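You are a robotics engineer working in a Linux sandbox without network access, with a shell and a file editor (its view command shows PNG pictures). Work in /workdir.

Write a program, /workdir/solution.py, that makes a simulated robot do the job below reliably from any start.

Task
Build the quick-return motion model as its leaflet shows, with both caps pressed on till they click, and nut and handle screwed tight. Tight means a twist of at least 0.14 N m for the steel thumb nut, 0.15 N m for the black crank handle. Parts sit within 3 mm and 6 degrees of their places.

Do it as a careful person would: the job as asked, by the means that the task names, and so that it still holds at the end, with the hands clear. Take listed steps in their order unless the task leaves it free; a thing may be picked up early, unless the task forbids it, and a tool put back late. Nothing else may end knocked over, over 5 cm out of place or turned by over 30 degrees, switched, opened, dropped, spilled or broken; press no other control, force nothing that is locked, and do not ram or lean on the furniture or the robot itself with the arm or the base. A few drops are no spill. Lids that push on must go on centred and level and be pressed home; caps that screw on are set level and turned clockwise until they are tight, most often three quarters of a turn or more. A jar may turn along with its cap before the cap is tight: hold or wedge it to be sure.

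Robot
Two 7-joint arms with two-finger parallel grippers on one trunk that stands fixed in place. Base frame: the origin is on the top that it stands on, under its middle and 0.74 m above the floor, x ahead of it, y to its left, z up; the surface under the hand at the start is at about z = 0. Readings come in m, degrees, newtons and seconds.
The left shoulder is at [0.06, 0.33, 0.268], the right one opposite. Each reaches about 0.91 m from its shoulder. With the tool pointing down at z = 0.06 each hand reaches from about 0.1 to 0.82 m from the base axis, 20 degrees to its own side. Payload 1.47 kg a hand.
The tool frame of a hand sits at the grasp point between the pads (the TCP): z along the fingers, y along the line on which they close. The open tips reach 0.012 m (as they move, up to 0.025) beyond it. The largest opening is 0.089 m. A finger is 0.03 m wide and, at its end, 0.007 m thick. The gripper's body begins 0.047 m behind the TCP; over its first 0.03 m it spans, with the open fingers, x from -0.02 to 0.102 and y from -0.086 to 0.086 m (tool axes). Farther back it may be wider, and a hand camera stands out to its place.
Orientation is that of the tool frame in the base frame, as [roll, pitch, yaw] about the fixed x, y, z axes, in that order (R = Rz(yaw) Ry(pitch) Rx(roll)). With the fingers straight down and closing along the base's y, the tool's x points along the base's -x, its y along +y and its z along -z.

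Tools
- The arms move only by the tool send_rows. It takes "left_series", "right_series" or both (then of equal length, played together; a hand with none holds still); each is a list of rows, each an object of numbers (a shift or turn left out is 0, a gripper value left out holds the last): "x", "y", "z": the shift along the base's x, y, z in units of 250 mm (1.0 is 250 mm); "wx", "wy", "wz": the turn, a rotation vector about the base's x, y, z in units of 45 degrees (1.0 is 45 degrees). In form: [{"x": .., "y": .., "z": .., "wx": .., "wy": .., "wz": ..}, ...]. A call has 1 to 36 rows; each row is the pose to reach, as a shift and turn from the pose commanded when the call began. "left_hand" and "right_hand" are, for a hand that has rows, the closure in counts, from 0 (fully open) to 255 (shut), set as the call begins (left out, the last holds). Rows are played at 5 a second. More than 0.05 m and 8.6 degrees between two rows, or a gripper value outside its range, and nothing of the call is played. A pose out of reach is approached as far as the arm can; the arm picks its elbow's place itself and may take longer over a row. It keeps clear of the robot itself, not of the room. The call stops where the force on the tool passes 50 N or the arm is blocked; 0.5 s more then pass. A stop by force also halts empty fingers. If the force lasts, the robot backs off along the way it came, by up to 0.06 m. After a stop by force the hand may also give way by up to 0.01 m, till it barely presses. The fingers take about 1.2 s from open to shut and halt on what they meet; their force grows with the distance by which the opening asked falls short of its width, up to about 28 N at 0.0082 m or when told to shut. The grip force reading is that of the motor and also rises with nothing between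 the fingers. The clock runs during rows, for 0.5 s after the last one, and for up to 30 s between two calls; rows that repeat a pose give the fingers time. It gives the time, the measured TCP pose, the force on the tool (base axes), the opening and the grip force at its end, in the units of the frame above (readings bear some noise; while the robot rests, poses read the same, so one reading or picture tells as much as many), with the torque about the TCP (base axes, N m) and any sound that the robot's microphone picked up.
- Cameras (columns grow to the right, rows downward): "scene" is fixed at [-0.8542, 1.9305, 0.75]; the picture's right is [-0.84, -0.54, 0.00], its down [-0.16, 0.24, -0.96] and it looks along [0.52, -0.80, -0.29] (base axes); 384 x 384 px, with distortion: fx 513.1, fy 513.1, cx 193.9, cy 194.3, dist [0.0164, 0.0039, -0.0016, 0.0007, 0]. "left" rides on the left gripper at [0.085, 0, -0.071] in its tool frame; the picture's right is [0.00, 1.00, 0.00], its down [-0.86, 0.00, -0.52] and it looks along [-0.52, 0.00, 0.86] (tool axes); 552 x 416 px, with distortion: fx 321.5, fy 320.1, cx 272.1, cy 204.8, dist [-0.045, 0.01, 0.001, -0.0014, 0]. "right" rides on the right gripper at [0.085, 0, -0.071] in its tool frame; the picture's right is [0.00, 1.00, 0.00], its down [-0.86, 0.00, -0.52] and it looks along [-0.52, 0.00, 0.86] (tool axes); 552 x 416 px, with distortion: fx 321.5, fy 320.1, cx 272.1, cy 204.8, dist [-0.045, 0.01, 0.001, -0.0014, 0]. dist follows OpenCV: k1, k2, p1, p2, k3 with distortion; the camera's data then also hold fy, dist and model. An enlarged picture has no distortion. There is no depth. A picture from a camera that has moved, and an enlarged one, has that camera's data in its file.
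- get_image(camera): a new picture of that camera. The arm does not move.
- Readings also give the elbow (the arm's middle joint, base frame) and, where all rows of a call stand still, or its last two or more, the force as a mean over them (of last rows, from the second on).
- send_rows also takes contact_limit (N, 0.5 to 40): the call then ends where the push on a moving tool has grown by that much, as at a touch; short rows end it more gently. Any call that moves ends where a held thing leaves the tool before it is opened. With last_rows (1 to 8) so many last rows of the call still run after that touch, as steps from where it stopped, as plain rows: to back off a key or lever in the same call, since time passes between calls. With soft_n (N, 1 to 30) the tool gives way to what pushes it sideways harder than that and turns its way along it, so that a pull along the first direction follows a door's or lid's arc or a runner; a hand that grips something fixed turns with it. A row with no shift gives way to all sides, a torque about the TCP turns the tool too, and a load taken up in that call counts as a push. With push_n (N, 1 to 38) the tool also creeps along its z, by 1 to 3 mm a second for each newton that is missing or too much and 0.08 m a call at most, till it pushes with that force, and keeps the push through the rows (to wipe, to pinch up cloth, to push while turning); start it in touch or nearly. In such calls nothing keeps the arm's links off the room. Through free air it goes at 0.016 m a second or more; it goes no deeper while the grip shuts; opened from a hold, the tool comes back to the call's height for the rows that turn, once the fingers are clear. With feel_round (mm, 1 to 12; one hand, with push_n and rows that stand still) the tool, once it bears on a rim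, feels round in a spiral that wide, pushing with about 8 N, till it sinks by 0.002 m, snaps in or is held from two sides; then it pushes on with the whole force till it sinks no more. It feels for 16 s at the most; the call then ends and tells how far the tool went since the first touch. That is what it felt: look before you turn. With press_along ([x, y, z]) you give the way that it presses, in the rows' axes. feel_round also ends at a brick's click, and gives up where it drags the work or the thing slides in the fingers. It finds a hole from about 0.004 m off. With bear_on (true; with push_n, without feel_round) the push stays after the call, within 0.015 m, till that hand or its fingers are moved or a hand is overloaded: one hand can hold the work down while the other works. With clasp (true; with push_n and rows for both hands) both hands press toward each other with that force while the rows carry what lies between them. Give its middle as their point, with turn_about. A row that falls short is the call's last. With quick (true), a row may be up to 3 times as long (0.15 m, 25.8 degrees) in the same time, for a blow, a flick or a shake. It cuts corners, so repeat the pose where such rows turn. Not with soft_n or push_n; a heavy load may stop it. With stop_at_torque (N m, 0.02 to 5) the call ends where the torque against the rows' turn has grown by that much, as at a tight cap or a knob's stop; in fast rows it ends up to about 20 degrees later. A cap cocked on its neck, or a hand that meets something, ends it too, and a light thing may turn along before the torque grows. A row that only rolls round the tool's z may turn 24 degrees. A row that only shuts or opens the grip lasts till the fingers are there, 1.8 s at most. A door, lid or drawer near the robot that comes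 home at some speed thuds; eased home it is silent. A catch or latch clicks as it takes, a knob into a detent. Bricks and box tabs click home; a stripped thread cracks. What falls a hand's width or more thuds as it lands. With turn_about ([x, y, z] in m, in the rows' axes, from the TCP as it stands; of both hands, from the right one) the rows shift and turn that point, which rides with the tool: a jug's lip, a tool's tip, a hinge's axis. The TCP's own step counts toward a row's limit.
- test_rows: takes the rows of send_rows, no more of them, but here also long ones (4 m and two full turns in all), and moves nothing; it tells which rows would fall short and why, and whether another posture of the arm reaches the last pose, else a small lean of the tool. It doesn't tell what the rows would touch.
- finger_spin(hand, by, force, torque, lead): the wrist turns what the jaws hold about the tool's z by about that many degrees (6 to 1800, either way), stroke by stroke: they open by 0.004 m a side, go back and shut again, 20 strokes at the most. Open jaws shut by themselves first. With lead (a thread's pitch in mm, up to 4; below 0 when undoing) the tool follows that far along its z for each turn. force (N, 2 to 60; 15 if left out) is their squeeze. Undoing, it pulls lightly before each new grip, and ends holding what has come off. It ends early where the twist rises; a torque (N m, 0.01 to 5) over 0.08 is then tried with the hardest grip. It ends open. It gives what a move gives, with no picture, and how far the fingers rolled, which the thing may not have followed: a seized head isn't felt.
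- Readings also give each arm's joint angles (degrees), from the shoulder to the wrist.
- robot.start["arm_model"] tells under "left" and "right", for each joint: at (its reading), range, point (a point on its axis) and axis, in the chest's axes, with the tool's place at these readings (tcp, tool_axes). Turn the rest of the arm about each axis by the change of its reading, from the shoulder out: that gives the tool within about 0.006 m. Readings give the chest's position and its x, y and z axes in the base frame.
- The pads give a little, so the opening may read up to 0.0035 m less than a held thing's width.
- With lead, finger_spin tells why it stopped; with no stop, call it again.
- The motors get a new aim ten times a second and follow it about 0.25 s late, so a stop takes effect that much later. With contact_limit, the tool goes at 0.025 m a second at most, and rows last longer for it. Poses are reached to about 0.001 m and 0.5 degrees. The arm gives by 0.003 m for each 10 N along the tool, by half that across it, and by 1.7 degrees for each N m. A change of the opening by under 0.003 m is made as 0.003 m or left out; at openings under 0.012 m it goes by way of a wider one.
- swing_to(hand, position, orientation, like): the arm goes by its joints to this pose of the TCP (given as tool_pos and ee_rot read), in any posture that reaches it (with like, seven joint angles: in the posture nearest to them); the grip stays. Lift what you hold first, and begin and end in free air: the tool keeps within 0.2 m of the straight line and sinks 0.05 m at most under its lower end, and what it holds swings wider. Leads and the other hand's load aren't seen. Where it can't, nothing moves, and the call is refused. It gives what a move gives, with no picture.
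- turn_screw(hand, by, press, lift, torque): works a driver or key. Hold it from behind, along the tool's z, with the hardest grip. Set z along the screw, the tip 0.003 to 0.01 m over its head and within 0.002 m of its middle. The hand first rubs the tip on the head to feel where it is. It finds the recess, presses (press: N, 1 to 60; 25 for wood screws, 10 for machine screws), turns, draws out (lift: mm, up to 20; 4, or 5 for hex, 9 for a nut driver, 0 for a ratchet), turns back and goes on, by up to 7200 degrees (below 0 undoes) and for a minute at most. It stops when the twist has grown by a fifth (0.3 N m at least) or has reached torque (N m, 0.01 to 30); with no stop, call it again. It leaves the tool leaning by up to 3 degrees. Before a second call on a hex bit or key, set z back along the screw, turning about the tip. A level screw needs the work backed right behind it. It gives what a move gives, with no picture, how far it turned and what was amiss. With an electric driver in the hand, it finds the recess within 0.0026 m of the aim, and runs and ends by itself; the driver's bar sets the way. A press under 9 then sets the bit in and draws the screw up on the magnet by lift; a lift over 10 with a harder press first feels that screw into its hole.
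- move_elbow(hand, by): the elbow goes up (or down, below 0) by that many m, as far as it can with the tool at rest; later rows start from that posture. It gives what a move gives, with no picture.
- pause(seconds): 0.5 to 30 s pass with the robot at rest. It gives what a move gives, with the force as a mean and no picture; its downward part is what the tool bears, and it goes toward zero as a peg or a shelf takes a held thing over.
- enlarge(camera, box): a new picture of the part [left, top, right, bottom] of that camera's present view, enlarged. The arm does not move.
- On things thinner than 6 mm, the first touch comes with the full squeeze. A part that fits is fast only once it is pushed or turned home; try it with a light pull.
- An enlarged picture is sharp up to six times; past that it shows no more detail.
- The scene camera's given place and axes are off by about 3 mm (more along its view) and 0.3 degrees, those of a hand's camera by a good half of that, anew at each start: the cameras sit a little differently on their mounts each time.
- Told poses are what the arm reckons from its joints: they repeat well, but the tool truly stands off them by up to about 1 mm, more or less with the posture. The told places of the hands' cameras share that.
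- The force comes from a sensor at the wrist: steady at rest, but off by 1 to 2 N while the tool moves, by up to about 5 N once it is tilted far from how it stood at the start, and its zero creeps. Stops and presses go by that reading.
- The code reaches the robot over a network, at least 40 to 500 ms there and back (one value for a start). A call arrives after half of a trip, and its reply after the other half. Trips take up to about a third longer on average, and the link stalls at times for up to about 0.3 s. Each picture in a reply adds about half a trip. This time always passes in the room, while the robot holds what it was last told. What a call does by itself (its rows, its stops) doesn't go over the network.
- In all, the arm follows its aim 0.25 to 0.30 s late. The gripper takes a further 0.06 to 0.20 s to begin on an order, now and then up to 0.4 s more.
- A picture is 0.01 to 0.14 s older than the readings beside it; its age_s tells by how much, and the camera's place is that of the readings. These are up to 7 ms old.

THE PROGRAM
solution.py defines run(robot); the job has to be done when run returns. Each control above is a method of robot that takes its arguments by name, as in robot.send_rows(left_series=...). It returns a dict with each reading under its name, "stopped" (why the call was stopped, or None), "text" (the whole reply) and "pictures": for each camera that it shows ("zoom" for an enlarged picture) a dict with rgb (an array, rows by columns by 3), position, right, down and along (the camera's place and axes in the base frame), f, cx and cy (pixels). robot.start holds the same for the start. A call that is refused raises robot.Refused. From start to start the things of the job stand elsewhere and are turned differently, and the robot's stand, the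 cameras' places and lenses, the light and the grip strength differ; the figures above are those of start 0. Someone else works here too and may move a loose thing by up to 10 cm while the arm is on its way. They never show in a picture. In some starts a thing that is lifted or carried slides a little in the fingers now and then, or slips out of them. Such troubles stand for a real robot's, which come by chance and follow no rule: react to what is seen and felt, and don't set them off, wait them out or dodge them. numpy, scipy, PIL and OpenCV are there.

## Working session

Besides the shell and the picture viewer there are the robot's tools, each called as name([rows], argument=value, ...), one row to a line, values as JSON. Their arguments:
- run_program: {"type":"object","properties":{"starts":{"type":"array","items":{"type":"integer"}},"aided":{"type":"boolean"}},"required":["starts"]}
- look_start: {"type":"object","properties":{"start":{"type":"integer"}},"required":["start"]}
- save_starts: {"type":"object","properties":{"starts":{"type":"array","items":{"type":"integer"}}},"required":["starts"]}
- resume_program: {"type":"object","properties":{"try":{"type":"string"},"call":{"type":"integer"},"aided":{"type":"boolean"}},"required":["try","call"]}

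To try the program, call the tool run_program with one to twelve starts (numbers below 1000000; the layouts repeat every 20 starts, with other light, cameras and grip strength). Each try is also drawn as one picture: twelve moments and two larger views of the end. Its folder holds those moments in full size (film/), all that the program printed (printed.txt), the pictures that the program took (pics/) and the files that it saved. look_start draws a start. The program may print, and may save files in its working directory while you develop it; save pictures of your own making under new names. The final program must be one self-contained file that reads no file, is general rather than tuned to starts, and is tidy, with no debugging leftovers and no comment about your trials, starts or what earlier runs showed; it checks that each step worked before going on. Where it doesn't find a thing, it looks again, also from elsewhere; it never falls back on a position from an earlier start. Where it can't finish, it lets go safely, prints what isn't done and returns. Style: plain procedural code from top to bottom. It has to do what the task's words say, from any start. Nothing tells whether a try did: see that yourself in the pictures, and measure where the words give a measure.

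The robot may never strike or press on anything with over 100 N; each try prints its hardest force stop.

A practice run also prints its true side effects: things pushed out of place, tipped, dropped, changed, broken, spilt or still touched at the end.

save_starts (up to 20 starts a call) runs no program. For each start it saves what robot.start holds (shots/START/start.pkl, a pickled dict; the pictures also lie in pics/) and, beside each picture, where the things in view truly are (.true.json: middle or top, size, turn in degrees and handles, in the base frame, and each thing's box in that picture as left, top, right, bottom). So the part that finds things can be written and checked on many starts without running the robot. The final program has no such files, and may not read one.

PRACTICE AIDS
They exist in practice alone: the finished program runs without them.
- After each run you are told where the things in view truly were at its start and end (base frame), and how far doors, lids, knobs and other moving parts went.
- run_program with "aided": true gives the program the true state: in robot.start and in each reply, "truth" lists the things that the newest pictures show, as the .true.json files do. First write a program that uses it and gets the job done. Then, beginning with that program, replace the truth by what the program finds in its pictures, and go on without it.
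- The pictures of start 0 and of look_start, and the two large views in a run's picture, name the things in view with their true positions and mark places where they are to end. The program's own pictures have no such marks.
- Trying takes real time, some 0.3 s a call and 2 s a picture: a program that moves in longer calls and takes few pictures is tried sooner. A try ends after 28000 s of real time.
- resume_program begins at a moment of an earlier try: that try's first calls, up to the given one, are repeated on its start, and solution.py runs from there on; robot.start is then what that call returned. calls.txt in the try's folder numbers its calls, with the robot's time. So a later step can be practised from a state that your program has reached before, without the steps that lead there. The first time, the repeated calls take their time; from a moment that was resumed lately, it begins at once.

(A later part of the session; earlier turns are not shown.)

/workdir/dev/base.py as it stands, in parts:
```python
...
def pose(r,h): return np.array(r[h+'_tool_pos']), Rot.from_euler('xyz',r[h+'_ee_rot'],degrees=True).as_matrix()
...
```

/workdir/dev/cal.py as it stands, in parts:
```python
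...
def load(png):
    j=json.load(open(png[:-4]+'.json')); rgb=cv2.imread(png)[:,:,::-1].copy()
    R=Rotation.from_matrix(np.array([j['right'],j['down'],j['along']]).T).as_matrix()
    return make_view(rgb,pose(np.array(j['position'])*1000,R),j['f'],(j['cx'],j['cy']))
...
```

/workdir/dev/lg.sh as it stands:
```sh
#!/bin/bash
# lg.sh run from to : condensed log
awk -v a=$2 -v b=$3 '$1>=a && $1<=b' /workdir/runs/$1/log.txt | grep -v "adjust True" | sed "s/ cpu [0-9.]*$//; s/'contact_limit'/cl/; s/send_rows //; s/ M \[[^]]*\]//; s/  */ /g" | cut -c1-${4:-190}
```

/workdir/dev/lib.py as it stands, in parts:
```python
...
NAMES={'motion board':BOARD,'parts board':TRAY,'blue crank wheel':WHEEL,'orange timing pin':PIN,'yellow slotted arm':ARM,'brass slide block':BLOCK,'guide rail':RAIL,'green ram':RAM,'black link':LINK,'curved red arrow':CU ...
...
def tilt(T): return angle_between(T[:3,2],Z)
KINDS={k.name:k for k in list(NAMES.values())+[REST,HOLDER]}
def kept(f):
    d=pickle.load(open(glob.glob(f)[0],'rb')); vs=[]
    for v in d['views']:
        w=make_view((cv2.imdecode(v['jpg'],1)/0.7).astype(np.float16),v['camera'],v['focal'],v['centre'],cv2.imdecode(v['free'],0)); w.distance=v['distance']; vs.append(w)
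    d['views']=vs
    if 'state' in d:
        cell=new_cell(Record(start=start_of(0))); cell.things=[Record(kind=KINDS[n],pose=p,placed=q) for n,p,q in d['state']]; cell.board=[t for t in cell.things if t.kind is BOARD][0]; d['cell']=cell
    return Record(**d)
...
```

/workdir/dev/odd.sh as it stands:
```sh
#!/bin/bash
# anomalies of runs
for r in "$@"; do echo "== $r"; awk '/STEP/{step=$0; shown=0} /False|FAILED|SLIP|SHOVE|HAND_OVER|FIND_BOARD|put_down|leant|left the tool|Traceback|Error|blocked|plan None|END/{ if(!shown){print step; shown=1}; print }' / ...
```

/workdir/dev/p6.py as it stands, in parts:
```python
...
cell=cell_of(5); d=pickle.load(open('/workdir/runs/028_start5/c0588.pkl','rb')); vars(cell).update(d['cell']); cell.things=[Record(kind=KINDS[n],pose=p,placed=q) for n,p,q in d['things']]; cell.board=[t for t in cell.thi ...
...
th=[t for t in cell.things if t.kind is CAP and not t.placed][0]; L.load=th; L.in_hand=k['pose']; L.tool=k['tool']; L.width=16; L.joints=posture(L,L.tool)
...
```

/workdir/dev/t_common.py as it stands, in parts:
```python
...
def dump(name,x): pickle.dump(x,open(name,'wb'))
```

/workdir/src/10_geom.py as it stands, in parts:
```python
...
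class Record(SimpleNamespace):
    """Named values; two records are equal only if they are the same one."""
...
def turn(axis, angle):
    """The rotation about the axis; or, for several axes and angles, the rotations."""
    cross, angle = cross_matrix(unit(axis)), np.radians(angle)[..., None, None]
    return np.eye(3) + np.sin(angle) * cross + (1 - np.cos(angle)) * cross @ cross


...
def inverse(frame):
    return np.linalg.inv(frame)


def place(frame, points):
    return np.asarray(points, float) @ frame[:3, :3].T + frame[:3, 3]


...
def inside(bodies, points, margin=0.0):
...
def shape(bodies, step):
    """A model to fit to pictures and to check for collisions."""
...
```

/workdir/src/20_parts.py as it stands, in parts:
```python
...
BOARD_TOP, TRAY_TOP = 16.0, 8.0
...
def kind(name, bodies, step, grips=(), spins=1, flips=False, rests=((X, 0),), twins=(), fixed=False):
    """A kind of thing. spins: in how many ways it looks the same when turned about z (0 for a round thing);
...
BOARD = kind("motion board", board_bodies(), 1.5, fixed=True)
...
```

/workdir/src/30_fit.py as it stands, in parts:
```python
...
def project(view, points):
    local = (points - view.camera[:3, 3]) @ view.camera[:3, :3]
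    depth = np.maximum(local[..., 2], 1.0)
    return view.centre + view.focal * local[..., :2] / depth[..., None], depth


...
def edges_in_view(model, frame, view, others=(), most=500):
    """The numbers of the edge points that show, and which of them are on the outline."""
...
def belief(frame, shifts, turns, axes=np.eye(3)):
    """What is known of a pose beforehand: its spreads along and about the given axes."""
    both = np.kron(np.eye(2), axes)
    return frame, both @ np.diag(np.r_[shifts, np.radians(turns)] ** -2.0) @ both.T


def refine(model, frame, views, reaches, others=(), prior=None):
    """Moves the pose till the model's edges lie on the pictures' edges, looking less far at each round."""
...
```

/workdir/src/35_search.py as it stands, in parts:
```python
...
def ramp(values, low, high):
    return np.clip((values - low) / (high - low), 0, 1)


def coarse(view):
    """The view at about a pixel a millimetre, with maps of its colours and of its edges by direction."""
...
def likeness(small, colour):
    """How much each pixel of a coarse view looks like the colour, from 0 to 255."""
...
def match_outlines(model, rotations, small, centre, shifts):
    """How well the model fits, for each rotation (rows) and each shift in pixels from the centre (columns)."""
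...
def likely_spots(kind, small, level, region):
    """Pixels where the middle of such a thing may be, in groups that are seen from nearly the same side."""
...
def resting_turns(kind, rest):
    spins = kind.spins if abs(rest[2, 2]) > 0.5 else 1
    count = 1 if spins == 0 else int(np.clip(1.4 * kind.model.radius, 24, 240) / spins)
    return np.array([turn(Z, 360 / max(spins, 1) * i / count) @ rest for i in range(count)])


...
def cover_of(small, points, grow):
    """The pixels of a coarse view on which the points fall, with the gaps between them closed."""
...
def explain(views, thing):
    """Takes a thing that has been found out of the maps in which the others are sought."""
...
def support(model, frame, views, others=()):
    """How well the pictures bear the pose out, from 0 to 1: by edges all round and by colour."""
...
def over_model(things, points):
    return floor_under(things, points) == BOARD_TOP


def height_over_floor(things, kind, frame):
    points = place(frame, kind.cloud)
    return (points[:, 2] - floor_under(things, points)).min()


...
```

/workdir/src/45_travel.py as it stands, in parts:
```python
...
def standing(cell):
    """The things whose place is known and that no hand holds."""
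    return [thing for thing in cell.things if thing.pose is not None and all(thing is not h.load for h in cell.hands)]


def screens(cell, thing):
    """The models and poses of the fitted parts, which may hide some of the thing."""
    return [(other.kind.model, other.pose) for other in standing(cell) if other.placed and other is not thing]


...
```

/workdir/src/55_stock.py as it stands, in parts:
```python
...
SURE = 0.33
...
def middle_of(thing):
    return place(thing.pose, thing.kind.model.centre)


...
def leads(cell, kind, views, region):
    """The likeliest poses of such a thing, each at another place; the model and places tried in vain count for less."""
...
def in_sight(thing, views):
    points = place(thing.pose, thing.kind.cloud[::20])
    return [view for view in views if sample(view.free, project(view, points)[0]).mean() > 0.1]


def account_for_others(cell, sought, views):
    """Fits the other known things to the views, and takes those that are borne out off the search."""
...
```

```bash
cd /workdir && N=16 W=120 dev/odd.sh 048_start{101,108,111,112,113,114,116,119} | grep -v "TRAVEL FAILED"
```

```text
== 048_start101
   (x2)
 157 243 STEP slide block 0
 178 282 . swing_to {'hand': 'left'} | stopped (left hand): the held thing left the tool {} at [333.9 84.1 104.4] F [-0.
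 180 286 CLEAR_AFTER_SLIP None
 184 290 inspect slide block False [333. 86.5 76.6] s0.04 err [36. 10.5 37.6] tilt 1/143
   (x13)
 339 519 LOCATE False
 339 519 FAILED slide block
 341 530 END real 943 cpu 202 rss 448
== 048_start108
 288 427 STEP guide rail 1
 297 444 grip False w 88.7/12.0
   (x2)
 305 455 grip False w 88.7/12.0
 427 621 STEP push cap 0
 449 682 put_down True [411.9 286.2 65. ] lean 60
 471 720 put_down True [355.4 299.8 61.7] lean 65
 510 791 slide_on False short 0 height 7.0 goal z 78.5 err [ 0.8 -2.7 -7.7] tilt 0/2
 647 1212 STEP double arrow 0
 672 1257 put_down True [ 309. -325.8 89.4] lean 0
 695 1305 put_down True [ 317.3 -325.4 89.9] lean 0
 719 1358 put_down True [353.3 291.8 93.9] lean 0
== 048_start111
 176 214 STEP slide block 0
 198 255 put_down True [384.1 313.6 63.1] lean 65
 309 412 STEP ram 0
 332 457 put_down True [309.2 228.6 76.6] lean 55
 535 840 STEP thumb nut 0
 556 878 put_down True [385.5 199.1 89.6] lean 15
 626 1118 STEP curved arrow 0
 660 1170 END real 2060 cpu 200 rss 516
== 048_start112
 95 187 inspect guide rail False [529.8 89.8 4.4] s0.12 err [337.8 261.8 -10.6] tilt 0/0
   (x8)
 184 331 inspect guide rail False [585.1 720.3 7. ] s0.00 err [393.1 892.3 -8. ] tilt 0/0
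   (x4)
 286 461 inspect link False [ 365.2 -321.6 8.4] s0.05 err [102.2 -56.6 -12.6] tilt 30/0
 290 470 inspect link False [267.5 -6.6 26. ] s0.06 err [ 4.5 258.4 5. ] tilt 53/0
 294 477 inspect link False [284.7 -6.4 26.6] s0.04 err [ 21.7 258.6 5.6] tilt 52/0
 300 487 inspect link False [372.7 -6.2 25.4] s0.09 err [109.7 258.8 4.4] tilt 43/0
 313 505 inspect link False [519.8 213. 3. ] s0.01 err [256.8 478. -18. ] tilt 0/0
   (x2)
 323 522 inspect link False [520. 357.7 3. ] s0.00 err [257. 622.7 -18. ] tilt 0/0
 328 530 inspect link False [514.5 346.1 23.1] s0.01 err [251.5 611.1 2.1] tilt 20/0
== 048_start113
 61 98 STEP crank wheel 0
 76 135 . send_rows {} | row 9 (right hand): the held thing left the tool {} at [185.5 208.3 67.2] F [-0.6, -0.8, -0.1] 
 78 139 CLEAR_AFTER_SLIP None
 214 387 STEP guide rail 0
 224 403 grip False w 88.9/12.0
 230 409 inspect guide rail False [ 283.8 -255.2 14.5] s0.00 err [-50.2 -5.2 -0.5] tilt 0/0
 252 449 . send_rows {} | row 9 (right hand): the held thing left the tool {} at [ 334.4 -249.6 61.6] F [0.4, 0.0, 0.6] 
 254 453 CLEAR_AFTER_SLIP None
 270 480 . send_rows {} | row 5 (right hand): the held thing left the tool {} at [ 332.2 -247.8 112.4] F [0.3, -0.1, 0.5
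 271 482 CLEAR_AFTER_SLIP None
 627 1394 STEP curved arrow 0
 662 1456 END real 2384 cpu 185 rss 472
== 048_start114
 66 87 inspect thumb nut False [290.5 139.1 22.4] s0.03 err [-232.5 -201.9 12.4] tilt 90/46
 70 97 STEP crank wheel 0
 90 140 . swing_to {'hand': 'left'} | stopped (left hand): the held thing left the tool {} at [351.5 8.1 146.2] F [-0.1,
 91 142 CLEAR_AFTER_SLIP None
 274 393 STEP guide rail 1
 280 402 plan None
 307 473 HAND_OVER True
 528 881 STEP thumb nut 0
 552 922 put_down True [ 357.4 -264.9 86.4] lean 25
 619 1168 STEP curved arrow 0
 652 1214 END real 2108 cpu 227 rss 439
== 048_start116
 546 1034 STEP curved arrow 0
 580 1089 END real 1921 cpu 153 rss 478
== 048_start119
 64 34 STEP crank wheel 0
 73 75 grip False w 88.7/24.0
 259 319 STEP guide rail 1
 278 344 . swing_to {'hand': 'right'} | stopped (right hand): the held thing left the tool {} at [ 486.2 -572.8 115. ] F
 279 346 CLEAR_AFTER_SLIP None
 315 431 HAND_OVER True
 323 449 put_down True [ 413.7 -240.1 79.5] lean 10
 532 736 STEP crank handle 0
 547 757 . swing_to {'hand': 'left'} | stopped (left hand): the held thing left the tool {} at [419.5 62.9 115.1] F [-3.
 548 759 CLEAR_AFTER_SLIP None
 552 763 inspect crank handle False [419.5 62.8 19.1] s0.00 err [-24.5 -98.2 0.1] tilt 0/0
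 651 1118 STEP curved arrow 0
 670 1151 . swing_to {'hand': 'right'} | stopped (right hand): the held thing left the tool {} at [ 298.2 -129.4 92.2] F
 672 1154 CLEAR_AFTER_SLIP None
 676 1158 inspect curved arrow False [ 296.9 -154.6 70.9] s0.01 err [ 39.9 -16.6 40.9] tilt 1/13
 716 1233 END real 2155 cpu 276 rss 473
```

```bash
cd /workdir && dev/lg.sh 048_start101 157 345 150 | grep -v adjust; ls runs/048_start101/s0*block*.jpg | head -20
```

```text
 157 243 true_pose e0.55 d [0.3 0.5 0.1] [0. 0.1 0.3] err [ 0.1 -0.1 -0.3] tilt 0/0 arm [0]
 157 243 seated True e0.56 d [0.3 0.5 0. ] truth vs seat err [-0.1 -0.6 -0.4] tilt 0/0
 157 243 STEP slide block 0
 161 251 inspect slide block True [290.6 290.2 13.2] s0.70 err [0.6 0.2 0.2] tilt 0/0
 161 251 plan left cost 2.70 open +18 pitch 0 lean 0 yaw -7 at [0. 0. 4.5]
 167 266 advance left 0.2 F [ 0.1 -0.1 -0.4] off [0.15, -0.76]
 168 268 grip True w 19.9/20.0
 171 272 load e0.76 d [-0.16, -0.02, -0.03] [-0. 0.6 -0. ] err [ 0.3 -0.1 0.1] tilt 1/0
 175 276 seat True board e0.72 d[ 0.2 -0.4 0.8] wheel e0.66 d[ 0.1 -0.3 1. ] d arm e0.70 d[-0.2 -0.3 1. ]
 177 279 load e0.73 d [0.14, 0.13, 2.78] [ 0.5 5. -0.5] err [ 0.4 0.4 -0.2] tilt 5/5
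 178 282 . swing_to {'hand': 'left'} | stopped (left hand): the held thing left the tool {} at [333.9 84.1 104.4] F [-0.3, -0.2, -0.2] w 0.0 rot [179.
 180 286 CLEAR_AFTER_SLIP None
 184 290 inspect slide block False [333. 86.5 76.6] s0.04 err [36. 10.5 37.6] tilt 1/143
 195 309 inspect slide block False [353.1 73.2 34. ] s0.10 err [56.1 -2.8 -5. ] tilt 90/143
 199 321 inspect slide block False [344.6 100.6 25.7] s0.13 err [ 47.6 24.6 -13.3] tilt 93/143
 203 333 inspect slide block False [339.6 119. 19.8] s0.10 err [ 42.6 43. -19.2] tilt 90/143
 207 344 inspect slide block False [340.8 117.5 34.1] s0.09 err [43.8 41.5 -4.9] tilt 90/143
 241 384 inspect slide block False [350.9 81.5 32.1] s0.11 err [53.9 5.5 -6.9] tilt 87/143
 245 396 inspect slide block False [354. 70.3 60.9] s0.13 err [57. -5.7 21.9] tilt 90/143
 249 407 inspect slide block False [345.8 96.4 30.7] s0.13 err [48.8 20.4 -8.3] tilt 90/143
 253 419 inspect slide block False [351.7 84. 48. ] s0.11 err [54.7 8. 9. ] tilt 86/143
 327 490 inspect slide block False [315.7 110.6 35.3] s0.09 err [18.7 34.6 -3.7] tilt 103/143
 331 500 inspect slide block False [326.3 63.2 34.4] s0.10 err [ 29.3 -12.8 -4.6] tilt 90/143
 335 510 inspect slide block False [345.5 92.3 35.3] s0.15 err [48.5 16.3 -3.7] tilt 102/143
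 339 519 inspect slide block False [342.1 110.9 34.5] s0.16 err [45.1 34.9 -4.5] tilt 90/143
 339 519 LOCATE False
 339 519 FAILED slide block
 341 530 END real 943 cpu 202 rss 448
runs/048_start101/s0161_insp_slide_block.jpg
runs/048_start101/s0171_load_slide_block.jpg
runs/048_start101/s0177_load_slide_block.jpg
runs/048_start101/s0184_insp_slide_block.jpg
runs/048_start101/s0195_insp_slide_block.jpg
runs/048_start101/s0199_insp_slide_block.jpg
runs/048_start101/s0203_insp_slide_block.jpg
runs/048_start101/s0207_insp_slide_block.jpg
runs/048_start101/s0241_insp_slide_block.jpg
runs/048_start101/s0245_insp_slide_block.jpg
runs/048_start101/s0249_insp_slide_block.jpg
runs/048_start101/s0253_insp_slide_block.jpg
runs/048_start101/s0327_insp_slide_block.jpg
runs/048_start101/s0331_insp_slide_block.jpg
runs/048_start101/s0335_insp_slide_block.jpg
runs/048_start101/s0339_insp_slide_block.jpg
```

View /workdir/runs/048_start101/s0184_insp_slide_block.jpg

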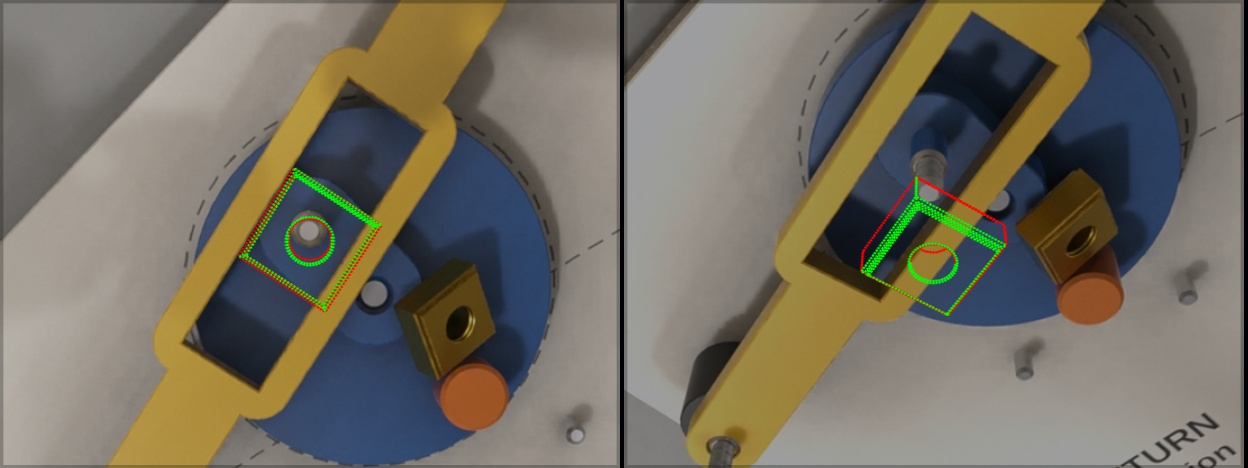

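```bash
cd /workdir && cat > dev/q25.py <<'EOF'
# index of kept inspections in which the sought part truly lies on the model
exec(open('/workdir/dev/lib.py').read())
rows=[]
for f in sorted(glob.glob('/workdir/runs/0[2-9]*/k*_insp_*.pkl')):
    d=pickle.load(open(f,'rb'))
    if 'state' not in d or not d.get('truth'): continue
    name,p,_=d['state'][d['index']]
    if name not in KINDS or p is None: continue
    k=KINDS[name]; B=[q for n,q,_ in d['state'] if n==BOARD.name][0]
    pl=[place(q,KINDS[n].model.centre) for n,q,z in d['state'] if z and n==name]
    for t in d['truth']:
        if NAMES.get(t['name']) is k:
            c=np.array(t['centre'])*1000
            if (np.abs(place(inverse(B),c)[:2])<BOARD.slab[1,:2]).all() and all(np.linalg.norm(c-x)>6 for x in pl):
                vis=sum(((lambda px:(px>0).all() and (px<2*np.array(cv2.imdecode(v['free'],0).shape[::-1])/2).all())((place(inverse(v['camera']),c)[:2]/place(inverse(v['camera']),c)[2])*v['focal']+v['centre'])) for v in d['views'])
                rows.append((f,name,c,t.get('tilt'),np.linalg.norm((c-place(p,k.model.centre))[:2]),vis))
pickle.dump(rows,open('/workdir/data/onmodel.pkl','wb'))
last=None
for f,name,c,t,dist,vis in rows:
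    key=(f.split('/')[3],name,tuple(np.round(c/5)))
    print(('\n%s %s %s tilt %s: '%(key[0],name,c,t) if key!=last else '')+'%s(%.0f,%d) '%(f.split('/')[4][1:5],dist,vis),end=''); last=key
EOF
python3 dev/q25.py | cut -c1-200; sed -n 1,75p src/30_fit.py
```

```text
020_start15 slide block [332. -71.  47.] tilt 12: 0163(1,2) 
022_start16 guide rail [ 258. -198.   23.] tilt 0: 0318(1,2) 
029_start0 guide rail [261. -66.  23.] tilt 0: 0274(40,2) 
029_start0 ram [302. -33.  38.] tilt 0: 0358(1,2) 
029_start1 link [315. -22.  46.] tilt 7: 0373(7,2) 
029_start1 link [328. -22.  44.] tilt 9: 0419(4,2) 
029_start1 link [328. -23.  44.] tilt 8: 0468(4,2) 
029_start1 push cap [365. -14.  55.] tilt 2: 1122(0,2) 
029_start1 push cap [279. -31.  58.] tilt 0: 1122(88,0) 
029_start1 push cap [377. -20.  39.] tilt 32: 1147(11,2) 1158(1,2) 
029_start1 push cap [382. -17.  39.] tilt 32: 1176(8,2) 
029_start8 push cap [171. -44.  58.] tilt 0: 0437(0,2) 
035_start46 link [ 360. -273.   46.] tilt 174: 0418(0,2) 
035_start46 double arrow [ 279. -343.   22.] tilt 0: 0647(24,2) 
036_start42 guide rail [137.  16.  22.] tilt 90: 0248(15,2) 
036_start42 guide rail [142. -10.  22.] tilt 90: 0263(1,2) 
036_start48 slotted arm [287. -92.  47.] tilt 8: 0180(2,2) 
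046_start104 slotted arm [381.  -4.  47.] tilt 13: 0179(3,2) 
046_start106 thumb nut [368. -65.  51.] tilt 0: 0518(3,2) 0529(221,0) 0533(222,0) 0537(210,0) 0541(111,0) 0573(103,0) 0577(89,0) 0581(82,0) 0585(83,0) 0659(191,0) 0663(153,0) 0667(195,0) 0671(206,0) 
048_start101 slide block [297.  76.  39.] tilt 143: 0184(37,2) 0195(56,1) 0199(54,2) 0203(61,0) 0207(60,1) 0241(54,2) 0245(57,2) 0249(53,2) 0253(55,2) 0327(39,2) 0331(32,2) 0335(51,2) 0339(57,2) 
048_start114 crank wheel [366. -19.  48.] tilt 18: 0104(33,2) 
048_start119 curved arrow [ 257. -138.   30.] tilt 13: 0676(43,2) 0689(2,2) 


# ---------------------------------------------------------------- fitting shapes to pictures

TO_OPPONENT = np.array([[0.3, 0.45, 0.25], [0.8, -0.8, 0.0], [0.4, 0.4, -0.8]], np.float32)
MOST_WEIGHT = 20.0  # errors along an edge go together, so a picture counts as no more than this many measurements


def make_view(rgb, camera, focal, centre, free=None):
    """A pinhole picture. camera is its pose (right, down, along); free marks the pixels that show the scene."""
    return Record(rgb=rgb, camera=camera, focal=focal, centre=np.array(centre, float), windows={}, likeness={},
                  free=np.ones(rgb.shape[:2], np.uint8) if free is None else free, covers=[], coarse=None)


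def project(view, points):
    local = (points - view.camera[:3, 3]) @ view.camera[:3, :3]
    depth = np.maximum(local[..., 2], 1.0)
    return view.centre + view.focal * local[..., :2] / depth[..., None], depth


def sample(image, pixels):
    grid = pixels.astype(np.float32)
    if grid.ndim == 2:
        return sample(image, grid[:, None])[:, 0]
    return cv2.remap(image, grid, None, cv2.INTER_LINEAR, borderMode=cv2.BORDER_CONSTANT, borderValue=0)


def slopes(rgb, level):
    """Gradients of brightness and two colour differences, and the brightness, on a picture halved level times."""
    image = rgb.astype(np.float32) @ TO_OPPONENT.T
    for _ in range(level):
        image = cv2.pyrDown(image)
    image = cv2.GaussianBlur(image, (0, 0), 0.8 if level == 0 else 0.5)
    return cv2.Scharr(image, -1, 1, 0) / 32, cv2.Scharr(image, -1, 0, 1) / 32, cv2.GaussianBlur(image[..., 0], (0, 0), 2.0)


def slopes_at(view, level, grid):
    """The slopes at a grid of pixels. They are worked out for a window round it, which is kept for the next call."""
    size = np.array(view.rgb.shape[1::-1]) >> level
    low, high = np.clip(grid.min((0, 1)) - 8, 0, size - 2), np.clip(grid.max((0, 1)) + 8, 2, size)
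    window = view.windows.get(level)
    if window is None or (low < window.low).any() or (high > window.high).any():
        low, high = np.clip([low - 24, high + 24], 0, size).astype(int)
        (left, top), (right, bottom) = low << level, high << level
        window = view.windows[level] = Record(low=low, high=high, maps=slopes(view.rgb[top:bottom, left:right], level))
    return [sample(image, grid - window.low) for image in window.maps]


def hidden(model, points, eye):
    """Which points of the model's own frame lie behind the model as seen from the eye."""
    sight = unit(eye - points)
    limits = (model.bounds[:, None] - points) / np.where(np.abs(sight) < 1e-6, 1e-6, sight)
    enter, leave = np.maximum(limits.min(0).max(1), 0.4), limits.max(0).min(1)
    found = enter < leave
    reach = enter[found, None] + (leave - enter)[found, None] * np.linspace(0.03, 0.98, 20) ** 1.5
    found[found] = inside(model.bodies, points[found, None] + sight[found, None] * reach[..., None], -0.1).any(1)
    return found


def visible(model, frame, view, points, others):
    """Which points of the model's frame show in the view, past the model itself and the other things."""
    world = place(frame, points)
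    pixels = project(view, world)[0]
    shown = sample(view.free, pixels) > 0 if len(points) else np.zeros(0, bool)
    for cover, where in [(model, frame), *view.covers, *others]:
        back = inverse(where)
        shown[shown] = ~hidden(cover, place(back, world[shown]), place(back, view.camera[:3, 3]))
    return shown


def edges_in_view(model, frame, view, others=(), most=500):
    """The numbers of the edge points that show, and which of them are on the outline."""
    sight = place(inverse(frame), view.camera[:3, 3]) - model.edge
    a, b = (sight * model.face_a).sum(1) > 0, (sight * model.face_b).sum(1) > 0
    end_on = np.abs((unit(sight) * model.tangent).sum(1)) > 0.97
```

```bash
cd /workdir && grep -n "def inside" -A16 src/10_geom.py; grep -n "^def kind" -A16 src/20_parts.py; sed -n 300,350p src/35_search.py; cat > dev/q26.py <<'EOF'
# search on the model: rank of the true lead
import sys; args=sys.argv[1:]
exec(open('/workdir/dev/lib.py').read())
if os.path.exists('/tmp/var.py') if (os:=__import__('os')) else 0: exec(open('/tmp/var.py').read())
for f,name,c,tl,dist,vis in pickle.load(open('/workdir/data/onmodel.pkl','rb')):
    if vis<2 or (args and not any(a in f for a in args)): continue
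    d=kept(f); cell=d.cell; th=cell.things[d.index]; t=time.time(); k=th.kind; th.pose=None
    account_for_others(cell,th,d.views)
    L=leads(cell,k,d.views,lambda p:np.linalg.norm((p-c)[:,:2],axis=1)<90)
    good=[np.linalg.norm(middle_of(l)-c)<4 and (tl is None or min(abs(tilt(l.pose)-tl),abs(180-tilt(l.pose)-tl))<8) for l in L]
    print(f[14:26],f.split('/')[4][1:5],name[-8:],'t%s'%tl,' '.join(('[%.2f]' if g else '%.2f(%.0f)'%(l.fit.score,np.linalg.norm(middle_of(l)-c))+'%.0s')%l.fit.score for l,g in zip(L[:5],good)),'%.0fs'%(time.time()-t),flush=True)
EOF
rm -f /tmp/var.py; timeout 560 python3 dev/q26.py
```

```text
154:def inside(bodies, points, margin=0.0):
155-    found = np.zeros(points.shape[:-1], bool)
156-    for body in bodies:
157-        if not body.hole:
158-            found |= within(body, points, margin)
159-    for body in bodies:
160-        if body.hole:
161-            found &= ~within(body, points, -margin + 0.02)
162-    return found
163-
164-
165-def spread(starts, ends, step):
166-    """Points along segments, with the number of each point's segment and the length that it stands for."""
167-    lengths = np.linalg.norm(ends - starts, axis=1)
168-    counts = np.where(lengths > 0.01, np.maximum(np.round(lengths / step), 1), 0).astype(int)
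169-    index = np.repeat(np.arange(len(starts)), counts)
170-    share = (np.arange(len(index)) - (np.cumsum(counts) - counts)[index] + 0.5) / counts[index]
76:def kind(name, bodies, step, grips=(), spins=1, flips=False, rests=((X, 0),), twins=(), fixed=False):
77-    """A kind of thing. spins: in how many ways it looks the same when turned about z (0 for a round thing);
78-    flips: it is the same upside down; rests: the turns that lay it on a side on which it can rest;
79-    twins: the turns, with shifts along x, after which it has nearly the same outline."""
80-    model = shape(bodies, step)
81-    turns = [turn(Z, 360 / (spins or 24) * i) for i in range(spins or 24)]
82-    turns += [turn(X, 180) @ rotation for rotation in turns if flips]
83-    points = np.vstack([model.edge[model.crease], model.skin])
84-    slab = np.array([model.bounds[0], (*model.bounds[1, :2], bodies[0].profile[-1, 1])]) if model.radius > 150 else None
85-    if slab is not None:
86-        points = points[(points[:, 2] > slab[1, 2] + 0.1) | (np.arange(len(points)) < model.crease.sum())]
87-    cloud = points[np.unique(np.floor(points / 1.6), axis=0, return_index=True)[1]]
88-    return Record(name=name, model=model, grips=grips, spins=spins, flips=flips, fixed=fixed, slab=slab, cloud=cloud,
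89-                  rests=[turn(*rest) for rest in rests], grasps=None,
90-                  twins=[shifted(turned_about(np.eye(4), model.centre, turn(axis, angle)), x * X) for axis, angle, x in twins],
91-                  alike=[turned_about(np.eye(4), model.centre * flips, rotation) for rotation in turns])
92-

def best_twin(kind, frame, views):
    """Of the pose and those that have nearly the same outline, the one that the views bear out best."""
    def merit(guess):
        return sum(fit.edges * fit.evidence for fit in fits_apart(kind, guess, views))

    twins = [refine(kind.model, frame @ twin, views, (3, 1.5, 0.8, 0.5), prior=belief(frame @ twin, (4, 4, 1), (2, 2, 3)))
             for twin in kind.twins]
    return max([frame] + twins, key=merit) if twins else frame


def fittings_of(tray, views):
    """The wooden rests and the pin holder of a parts board, in the arrangement that the pictures show."""
    def woodenness(fittings):
        tops = np.vstack([place(thing.pose, thing.kind.cloud[thing.kind.cloud[:, 2] > 9]) for thing in fittings])
        return np.max([sample(likeness(small, "wood"), project(small, tops)[0]) for small in map(coarse, views)], 0).mean()

    return max(([Record(kind=kind, pose=tray.pose @ alike @ pose((*at, TRAY_TOP)), placed=False) for kind, at in fittings]
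                for fittings in TRAY_FITTINGS for alike in TRAY.alike), key=woodenness)


def find_leaflet(views, middle):
    """The pose of the middle of the leaflet's front foot, from its foot line and the lower ends of its sides."""
    upward, half = turn(Y, LEAFLET_LEAN) @ Z, LEAFLET_WIDTH / 2
    foot = np.linspace(-half, half, 28)[:, None] * Y
    sides = np.array([side * half * Y + height * upward for side in (-1, 1) for height in range(6, 60, 9)])
    points, runs = np.vstack([foot, sides]), np.vstack([np.tile(Y, (len(foot), 1)), np.tile(upward, (len(sides), 1))])

    def merit(frame, shifts):
        met = np.zeros((len(shifts), len(points)))
        for small in map(coarse, views):
            world = place(frame, points) + shifts[:, None]
            pixels = project(small, world)[0]
            run = project(small, world + runs @ frame[:3, :3].T)[0] - pixels
            layer = np.round(np.arctan2(run[..., 0], -run[..., 1]) / np.pi * DIRECTIONS).astype(int) % DIRECTIONS
            cells = np.clip(np.round(pixels), 0, np.array(small.free.shape[::-1]) - 1).astype(int)
            met = np.maximum(met, small.edges[layer, cells[..., 1], cells[..., 0]])
        return met.mean(1) - 0.3 * shifts[:, 0]

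    frame = pose((560, middle, 0))
    for turns, ahead, aside in ((range(-12, 13), range(-70, 70, 2), range(-200, 201, 40)),
                                ((-0.5, 0, 0.5), range(-12, 5), range(-60, 61, 2))):
        shifts = np.array(list(itertools.product(ahead, aside, [0])), float)
        frames = [frame @ pose(axes=turn(Z, angle)) for angle in turns]
        merits = np.array([merit(turned, shifts @ turned[:3, :3].T) for turned in frames])
        row, column = np.unravel_index(merits.argmax(), merits.shape)
        frame = frames[row] @ pose(shifts[column])
    return frame


020_start15/ 0163 de block t12 0.27(20) 0.21(15) 0.19(27) 0.19(32) 0.18(29) 5s
022_start16/ 0318 ide rail t0 0.39(3) 0.24(20) 0.19(35) 0.18(19) 0.17(45) 8s
029_start0/k 0274 ide rail t0 [0.56] 0.23(17) 0.22(27) 0.21(20) 0.18(27) 7s
029_start0/k 0358 ram t0 [0.56] 0.24(15) 0.22(19) 3s
029_start1/k 0373 link t7 [0.60] 0.23(13) 0.19(12) 0.17(23) 0.16(23) 4s
029_start1/k 0419 link t9 [0.61] 0.21(13) 0.21(24) 0.18(20) 0.16(37) 4s
029_start1/k 0468 link t8 [0.61] 0.24(17) 0.20(14) 0.20(28) 0.18(15) 4s
029_start1/k 1122 push cap t2 [0.70] 0.28(21) 2s
029_start1/k 1147 push cap t32 [0.62] 0.15(39) 0.14(14) 0.13(64) 3s
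029_start1/k 1158 push cap t32 0.28(5) 0.18(26) 0.13(36) 2s
029_start1/k 1176 push cap t32 0.33(5) 0.24(7) 0.18(23) 0.15(40) 2s
029_start8/k 0437 push cap t0 [0.65] 0.30(16) 0.27(37) 2s
035_start46/ 0418 link t174 [0.57] 0.22(18) 0.22(26) 0.20(19) 0.13(73) 4s
035_start46/ 0647 le arrow t0 [0.76] 0.24(22) 0.23(18) 0.12(46) 0.12(23) 3s
036_start42/ 0248 ide rail t90 [0.51] 0.28(39) 0.23(29) 0.21(15) 0.19(19) 7s
036_start42/ 0263 ide rail t90 [0.45] 0.33(29) 0.31(32) 0.28(17) 0.28(39) 7s
036_start48/ 0180 tted arm t8 [0.54] 0.45(15) 0.13(24) 7s
046_start104 0179 tted arm t13 0.46(15) 0.40(5) 0.12(27) 6s
046_start106 0518 humb nut t0 0.15(46) 0.15(63) 0.15(81) 0.13(29) 3s
048_start101 0184 de block t143 0.24(54) 0.23(55) 0.23(58) 0.20(35) 0.19(58) 5s
048_start101 0199 de block t143 0.21(54) 0.21(53) 0.20(37) 0.19(58) 0.15(61) 5s
048_start101 0241 de block t143 0.20(35) 0.19(38) 0.19(59) 0.19(56) 0.18(53) 6s
048_start101 0245 de block t143 0.20(54) 0.20(61) 0.18(57) 0.18(51) 0.17(59) 5s
048_start101 0249 de block t143 0.22(55) 0.21(56) 0.20(53) 0.20(34) 0.16(58) 5s
048_start101 0253 de block t143 0.20(36) 0.18(54) 0.18(53) 0.17(60) 0.15(58) 5s
048_start101 0327 de block t143 0.23(54) 0.23(1) 0.18(55) 0.16(39) 0.14(29) 5s
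048_start101 0331 de block t143 0.21(55) 0.20(58) 0.19(53) 0.19(57) 0.18(33) 5s
048_start101 0335 de block t143 0.21(57) 0.20(38) 0.19(56) 0.19(53) 0.19(60) 6s
048_start101 0339 de block t143 0.19(52) 0.19(61) 0.19(60) 0.18(55) 0.18(59) 5s
048_start114 0104 nk wheel t18 [0.47] 0.20(27) 0.15(20) 7s
048_start119 0676 ed arrow t13 [0.64] 0.35(20) 0.15(20) 5s
048_start119 0689 ed arrow t13 [0.66] 0.22(20) 4s
```

```bash
cd /workdir && cat > /tmp/var.py <<'EOF'
V=os.environ.get('V','123')
def explain_edges(views, thing, others):
    model = thing.kind.model
    for view in views:
        small, index = coarse(view), edges_in_view(model, thing.pose, view, others, 4000)[0]
        cover = cover_of(small, place(thing.pose, model.edge[index]), 1.2)
        small.edges[:, cover] //= 3
        small.open[cover] = 0
        small.likeness.clear()
if '1' in V:
  def account_for_others(cell, sought, views):
    for thing in standing(cell):
        near = in_sight(thing, views) if thing is not sought else []
        if near and not thing.kind.fixed and not thing.placed:
            frame = refine(thing.kind.model, thing.pose, near, (3, 1.5, 0.7), prior=belief(thing.pose, (3, 3, 2), (3, 3, 5)))
            if support(thing.kind.model, frame, near).score < SURE:
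                continue
            thing.pose = frame
        if near and (not thing.placed or thing.kind.model.colour == sought.kind.model.colour):
            explain(near, thing)
        elif near:
            explain_edges(near, thing, screens(cell, thing))
def all_turns(kind):
    return np.array([turn(Z, yaw) @ turn(Y, tilt) @ turn(Z, spin) for tilt in range(0, 181, 15)
                     for yaw in np.arange(0, 360, 15 / max(np.sin(np.radians(tilt)), 0.04)) for spin in (range(0, 360 // kind.spins, 15) if kind.spins else [0])])
if '2' in V:
  def rough_poses(kind, view, floor, region):
    small, model, found = coarse(view), kind.model, []
    ways = [(resting_turns(kind, rest), floor - ((kind.cloud - model.centre) @ rest[2]).min()) for rest in kind.rests]
    if floor > TRAY_TOP and model.radius < 25: ways = [(all_turns(kind), floor + model.radius / 2)]
    for rotations, level in ways:
        for pixels, points in likely_spots(kind, small, level, region):
            centre = points.mean(0)
            merit = match_outlines(model, rotations, small, centre, pixels - project(small, centre)[0])
            best = merit.max(0)
            for _ in range(3):
                spot = best.argmax()
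                rotation = rotations[merit[:, spot].argmax()]
                found.append((best[spot], pose(points[spot] - rotation @ model.centre, rotation), view))
                best[np.linalg.norm(points - points[spot], axis=1) < 12] = -1
    return found
if '3' in V:
  def scored(things, kind, frame, views, lean):
    perched = over_model(things, place(frame, [kind.model.centre]))[0]
    others = [(thing.kind.model, thing.pose) for thing in things if thing.placed and perched]
    frame = refine(kind.model, frame, views, (3, 1.5, 0.8, 0.5), others,
                   prior=belief(frame, (9, 9, 0.5 if kind.fixed else 2.5), (lean, lean, 20)))
    fit, height = support(kind.model, frame, views, others), height_over_floor(things, kind, frame)
    fit.score *= (0.93 if lean > 1 else 1) * (0.85 if frame[2, 2] < 0 and not kind.flips else 1)
    if not perched:
        fit.score *= ramp(height, -12, -2.5) * (0.7 + 0.3 * ramp(height, 20, 11))
    for model, where in others:
        fit.score *= ramp(inside(model.bodies, place(inverse(where) @ frame, kind.cloud[::5]), -1.5).mean(), 0.2, 0.02)
    return Record(kind=kind, pose=frame, fit=fit, placed=False)
EOF
S="020_ 1158 1176 046_start104 046_start106 0184 0199 0245 0327 0263 022_"; (V=1 timeout 560 python3 dev/q26.py $S > /tmp/a.txt; V=12 timeout 560 python3 dev/q26.py $S >> /tmp/a.txt ) & (V=2 timeout 560 python3 dev/q26.py $S > /tmp/b.txt;  V=123 timeout 560 python3 dev/q26.py $S >> /tmp/b.txt); wait; cat /tmp/a.txt; echo; cat /tmp/b.txt
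```

```text
020_start15/ 0163 de block t12 0.14(4) 7s
022_start16/ 0318 ide rail t0 0.39(3) 0.24(20) 0.19(35) 0.18(19) 0.17(45) 9s
029_start1/k 1158 push cap t32 [0.30] 0.16(11) 0.15(40) 0.12(41) 4s
029_start1/k 1176 push cap t32 0.29(2) 0.18(23) 0.14(39) 0.13(27) 3s
036_start42/ 0263 ide rail t90 [0.45] 0.33(29) 0.31(32) 0.28(17) 0.28(39) 8s
046_start104 0179 tted arm t13 0.43(15) 0.26(7) 13s
046_start106 0518 humb nut t0 0.13(33) 0.12(59) 5s
048_start101 0184 de block t143 [0.37] 0.17(14) 0.15(28) 6s
048_start101 0199 de block t143 0.27(4) 0.17(10) 5s
048_start101 0245 de block t143 0.16(14) 0.14(7) 6s
048_start101 0327 de block t143 [0.46] 0.16(14) 0.15(26) 7s
020_start15/ 0163 de block t12 0.15(4) 13s
022_start16/ 0318 ide rail t0 0.39(3) 0.24(20) 0.19(35) 0.18(19) 0.17(45) 9s
029_start1/k 1158 push cap t32 0.20(33) 0.18(73) 0.17(46) 0.16(5) 0.13(36) 5s
029_start1/k 1176 push cap t32 0.22(32) 0.22(9) 0.21(26) 0.21(74) 0.14(64) 4s
036_start42/ 0263 ide rail t90 [0.45] 0.33(29) 0.31(32) 0.28(17) 0.28(39) 8s
046_start104 0179 tted arm t13 0.43(15) 0.26(7) 9s
046_start106 0518 humb nut t0 0.14(30) 0.13(83) 0.12(21) 5s
048_start101 0184 de block t143 [0.39] 0.17(19) 11s
048_start101 0199 de block t143 [0.43] 0.23(18) 11s
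048_start101 0245 de block t143 0.31(2) 0.25(31) 0.20(18) 0.13(14) 11s
048_start101 0327 de block t143 0.26(6) 0.17(21) 0.14(8) 14s

020_start15/ 0163 de block t12 0.24(26) 0.23(26) 0.19(19) 0.16(29) 0.16(43) 12s
022_start16/ 0318 ide rail t0 0.39(3) 0.24(20) 0.19(35) 0.18(19) 0.17(45) 9s
029_start1/k 1158 push cap t32 0.35(4) 0.17(42) 0.13(36) 4s
029_start1/k 1176 push cap t32 [0.57] 0.22(32) 0.21(26) 0.21(74) 0.17(46) 4s
036_start42/ 0263 ide rail t90 [0.45] 0.33(29) 0.31(32) 0.28(17) 0.28(39) 9s
046_start104 0179 tted arm t13 0.46(15) 0.40(5) 0.12(27) 10s
046_start106 0518 humb nut t0 0.15(46) 0.12(25) 5s
048_start101 0184 de block t143 0.29(51) 0.24(52) 0.22(57) 0.21(36) 0.20(57) 11s
048_start101 0199 de block t143 0.24(54) 0.22(50) 0.22(47) 0.22(56) 0.20(54) 16s
048_start101 0245 de block t143 0.34(36) 0.26(46) 0.25(51) 0.23(52) 0.22(49) 11s
048_start101 0327 de block t143 0.26(59) 0.24(52) 0.20(36) 14s
020_start15/ 0163 de block t12 0.16(4) 14s
022_start16/ 0318 ide rail t0 0.39(3) 0.24(20) 0.19(35) 0.18(19) 0.17(45) 10s
029_start1/k 1158 push cap t32 0.20(33) 0.18(73) 0.17(46) 0.16(5) 0.13(36) 5s
029_start1/k 1176 push cap t32 0.22(32) 0.22(9) 0.21(26) 0.21(74) 0.14(64) 6s
036_start42/ 0263 ide rail t90 [0.45] 0.33(29) 0.31(32) 0.28(17) 0.28(39) 9s
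046_start104 0179 tted arm t13 0.43(15) 0.26(7) 11s
046_start106 0518 humb nut t0 0.14(30) 0.13(83) 0.12(21) 8s
048_start101 0184 de block t143 [0.39] 9s
048_start101 0199 de block t143 [0.43] 9s
048_start101 0245 de block t143 0.27(3) 0.13(14) 8s
048_start101 0327 de block t143 0.25(6) 0.17(21) 0.14(8) 10s
```

```bash
cd /workdir && python3 - <<'EOF'
s=open('/tmp/var.py').read()
s=s.replace("""        small.open[cover] = 0
        small.likeness.clear()
if '1' in V:""","""        if '4' not in V:
            small.open[cover] = 0
            small.likeness.clear()
if '1' in V:""")
open('/tmp/var.py','w').write(s)
EOF
S="020_ 1158 1176 046_start104 046_start106 0184 0199 0245 0327 0331 0253 0263"; (V=134 timeout 500 python3 dev/q26.py $S > /tmp/a.txt) & (V=1234 timeout 500 python3 dev/q26.py $S > /tmp/b.txt); wait; cat /tmp/a.txt; echo; cat /tmp/b.txt
```

```text
020_start15/ 0163 de block t12 0.27(4) 0.26(14) 7s
029_start1/k 1158 push cap t32 [0.39] 0.19(20) 0.13(36) 3s
029_start1/k 1176 push cap t32 0.32(2) 0.18(23) 0.14(40) 5s
036_start42/ 0263 ide rail t90 [0.45] 0.33(29) 0.31(32) 0.28(17) 0.28(39) 8s
046_start104 0179 tted arm t13 0.46(15) 0.29(7) 0.13(26) 14s
046_start106 0518 humb nut t0 0.14(62) 0.13(33) 6s
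048_start101 0184 de block t143 [0.52] 0.21(13) 6s
048_start101 0199 de block t143 [0.63] 6s
048_start101 0245 de block t143 [0.54] 0.18(57) 6s
048_start101 0253 de block t143 [0.61] 0.14(58) 6s
048_start101 0327 de block t143 [0.56] 0.21(12) 6s
048_start101 0331 de block t143 [0.56] 0.15(18) 6s

020_start15/ 0163 de block t12 0.30(4) 0.16(30) 12s
029_start1/k 1158 push cap t32 0.20(33) 0.18(73) 0.17(42) 0.17(54) 0.14(11) 5s
029_start1/k 1176 push cap t32 0.25(6) 0.22(32) 0.21(26) 0.21(74) 0.17(49) 5s
036_start42/ 0263 ide rail t90 [0.45] 0.33(29) 0.31(32) 0.28(17) 0.28(39) 11s
046_start104 0179 tted arm t13 0.46(15) 0.29(7) 0.13(26) 12s
046_start106 0518 humb nut t0 0.16(35) 0.13(83) 0.12(25) 5s
048_start101 0184 de block t143 0.23(10) 0.19(56) 0.15(21) 10s
048_start101 0199 de block t143 [0.63] 0.25(20) 0.20(13) 0.16(55) 14s
048_start101 0245 de block t143 [0.54] 0.15(52) 0.14(57) 11s
048_start101 0253 de block t143 0.30(7) 0.20(56) 11s
048_start101 0327 de block t143 [0.56] 0.15(53) 10s
048_start101 0331 de block t143 [0.55] 0.15(60) 9s
```

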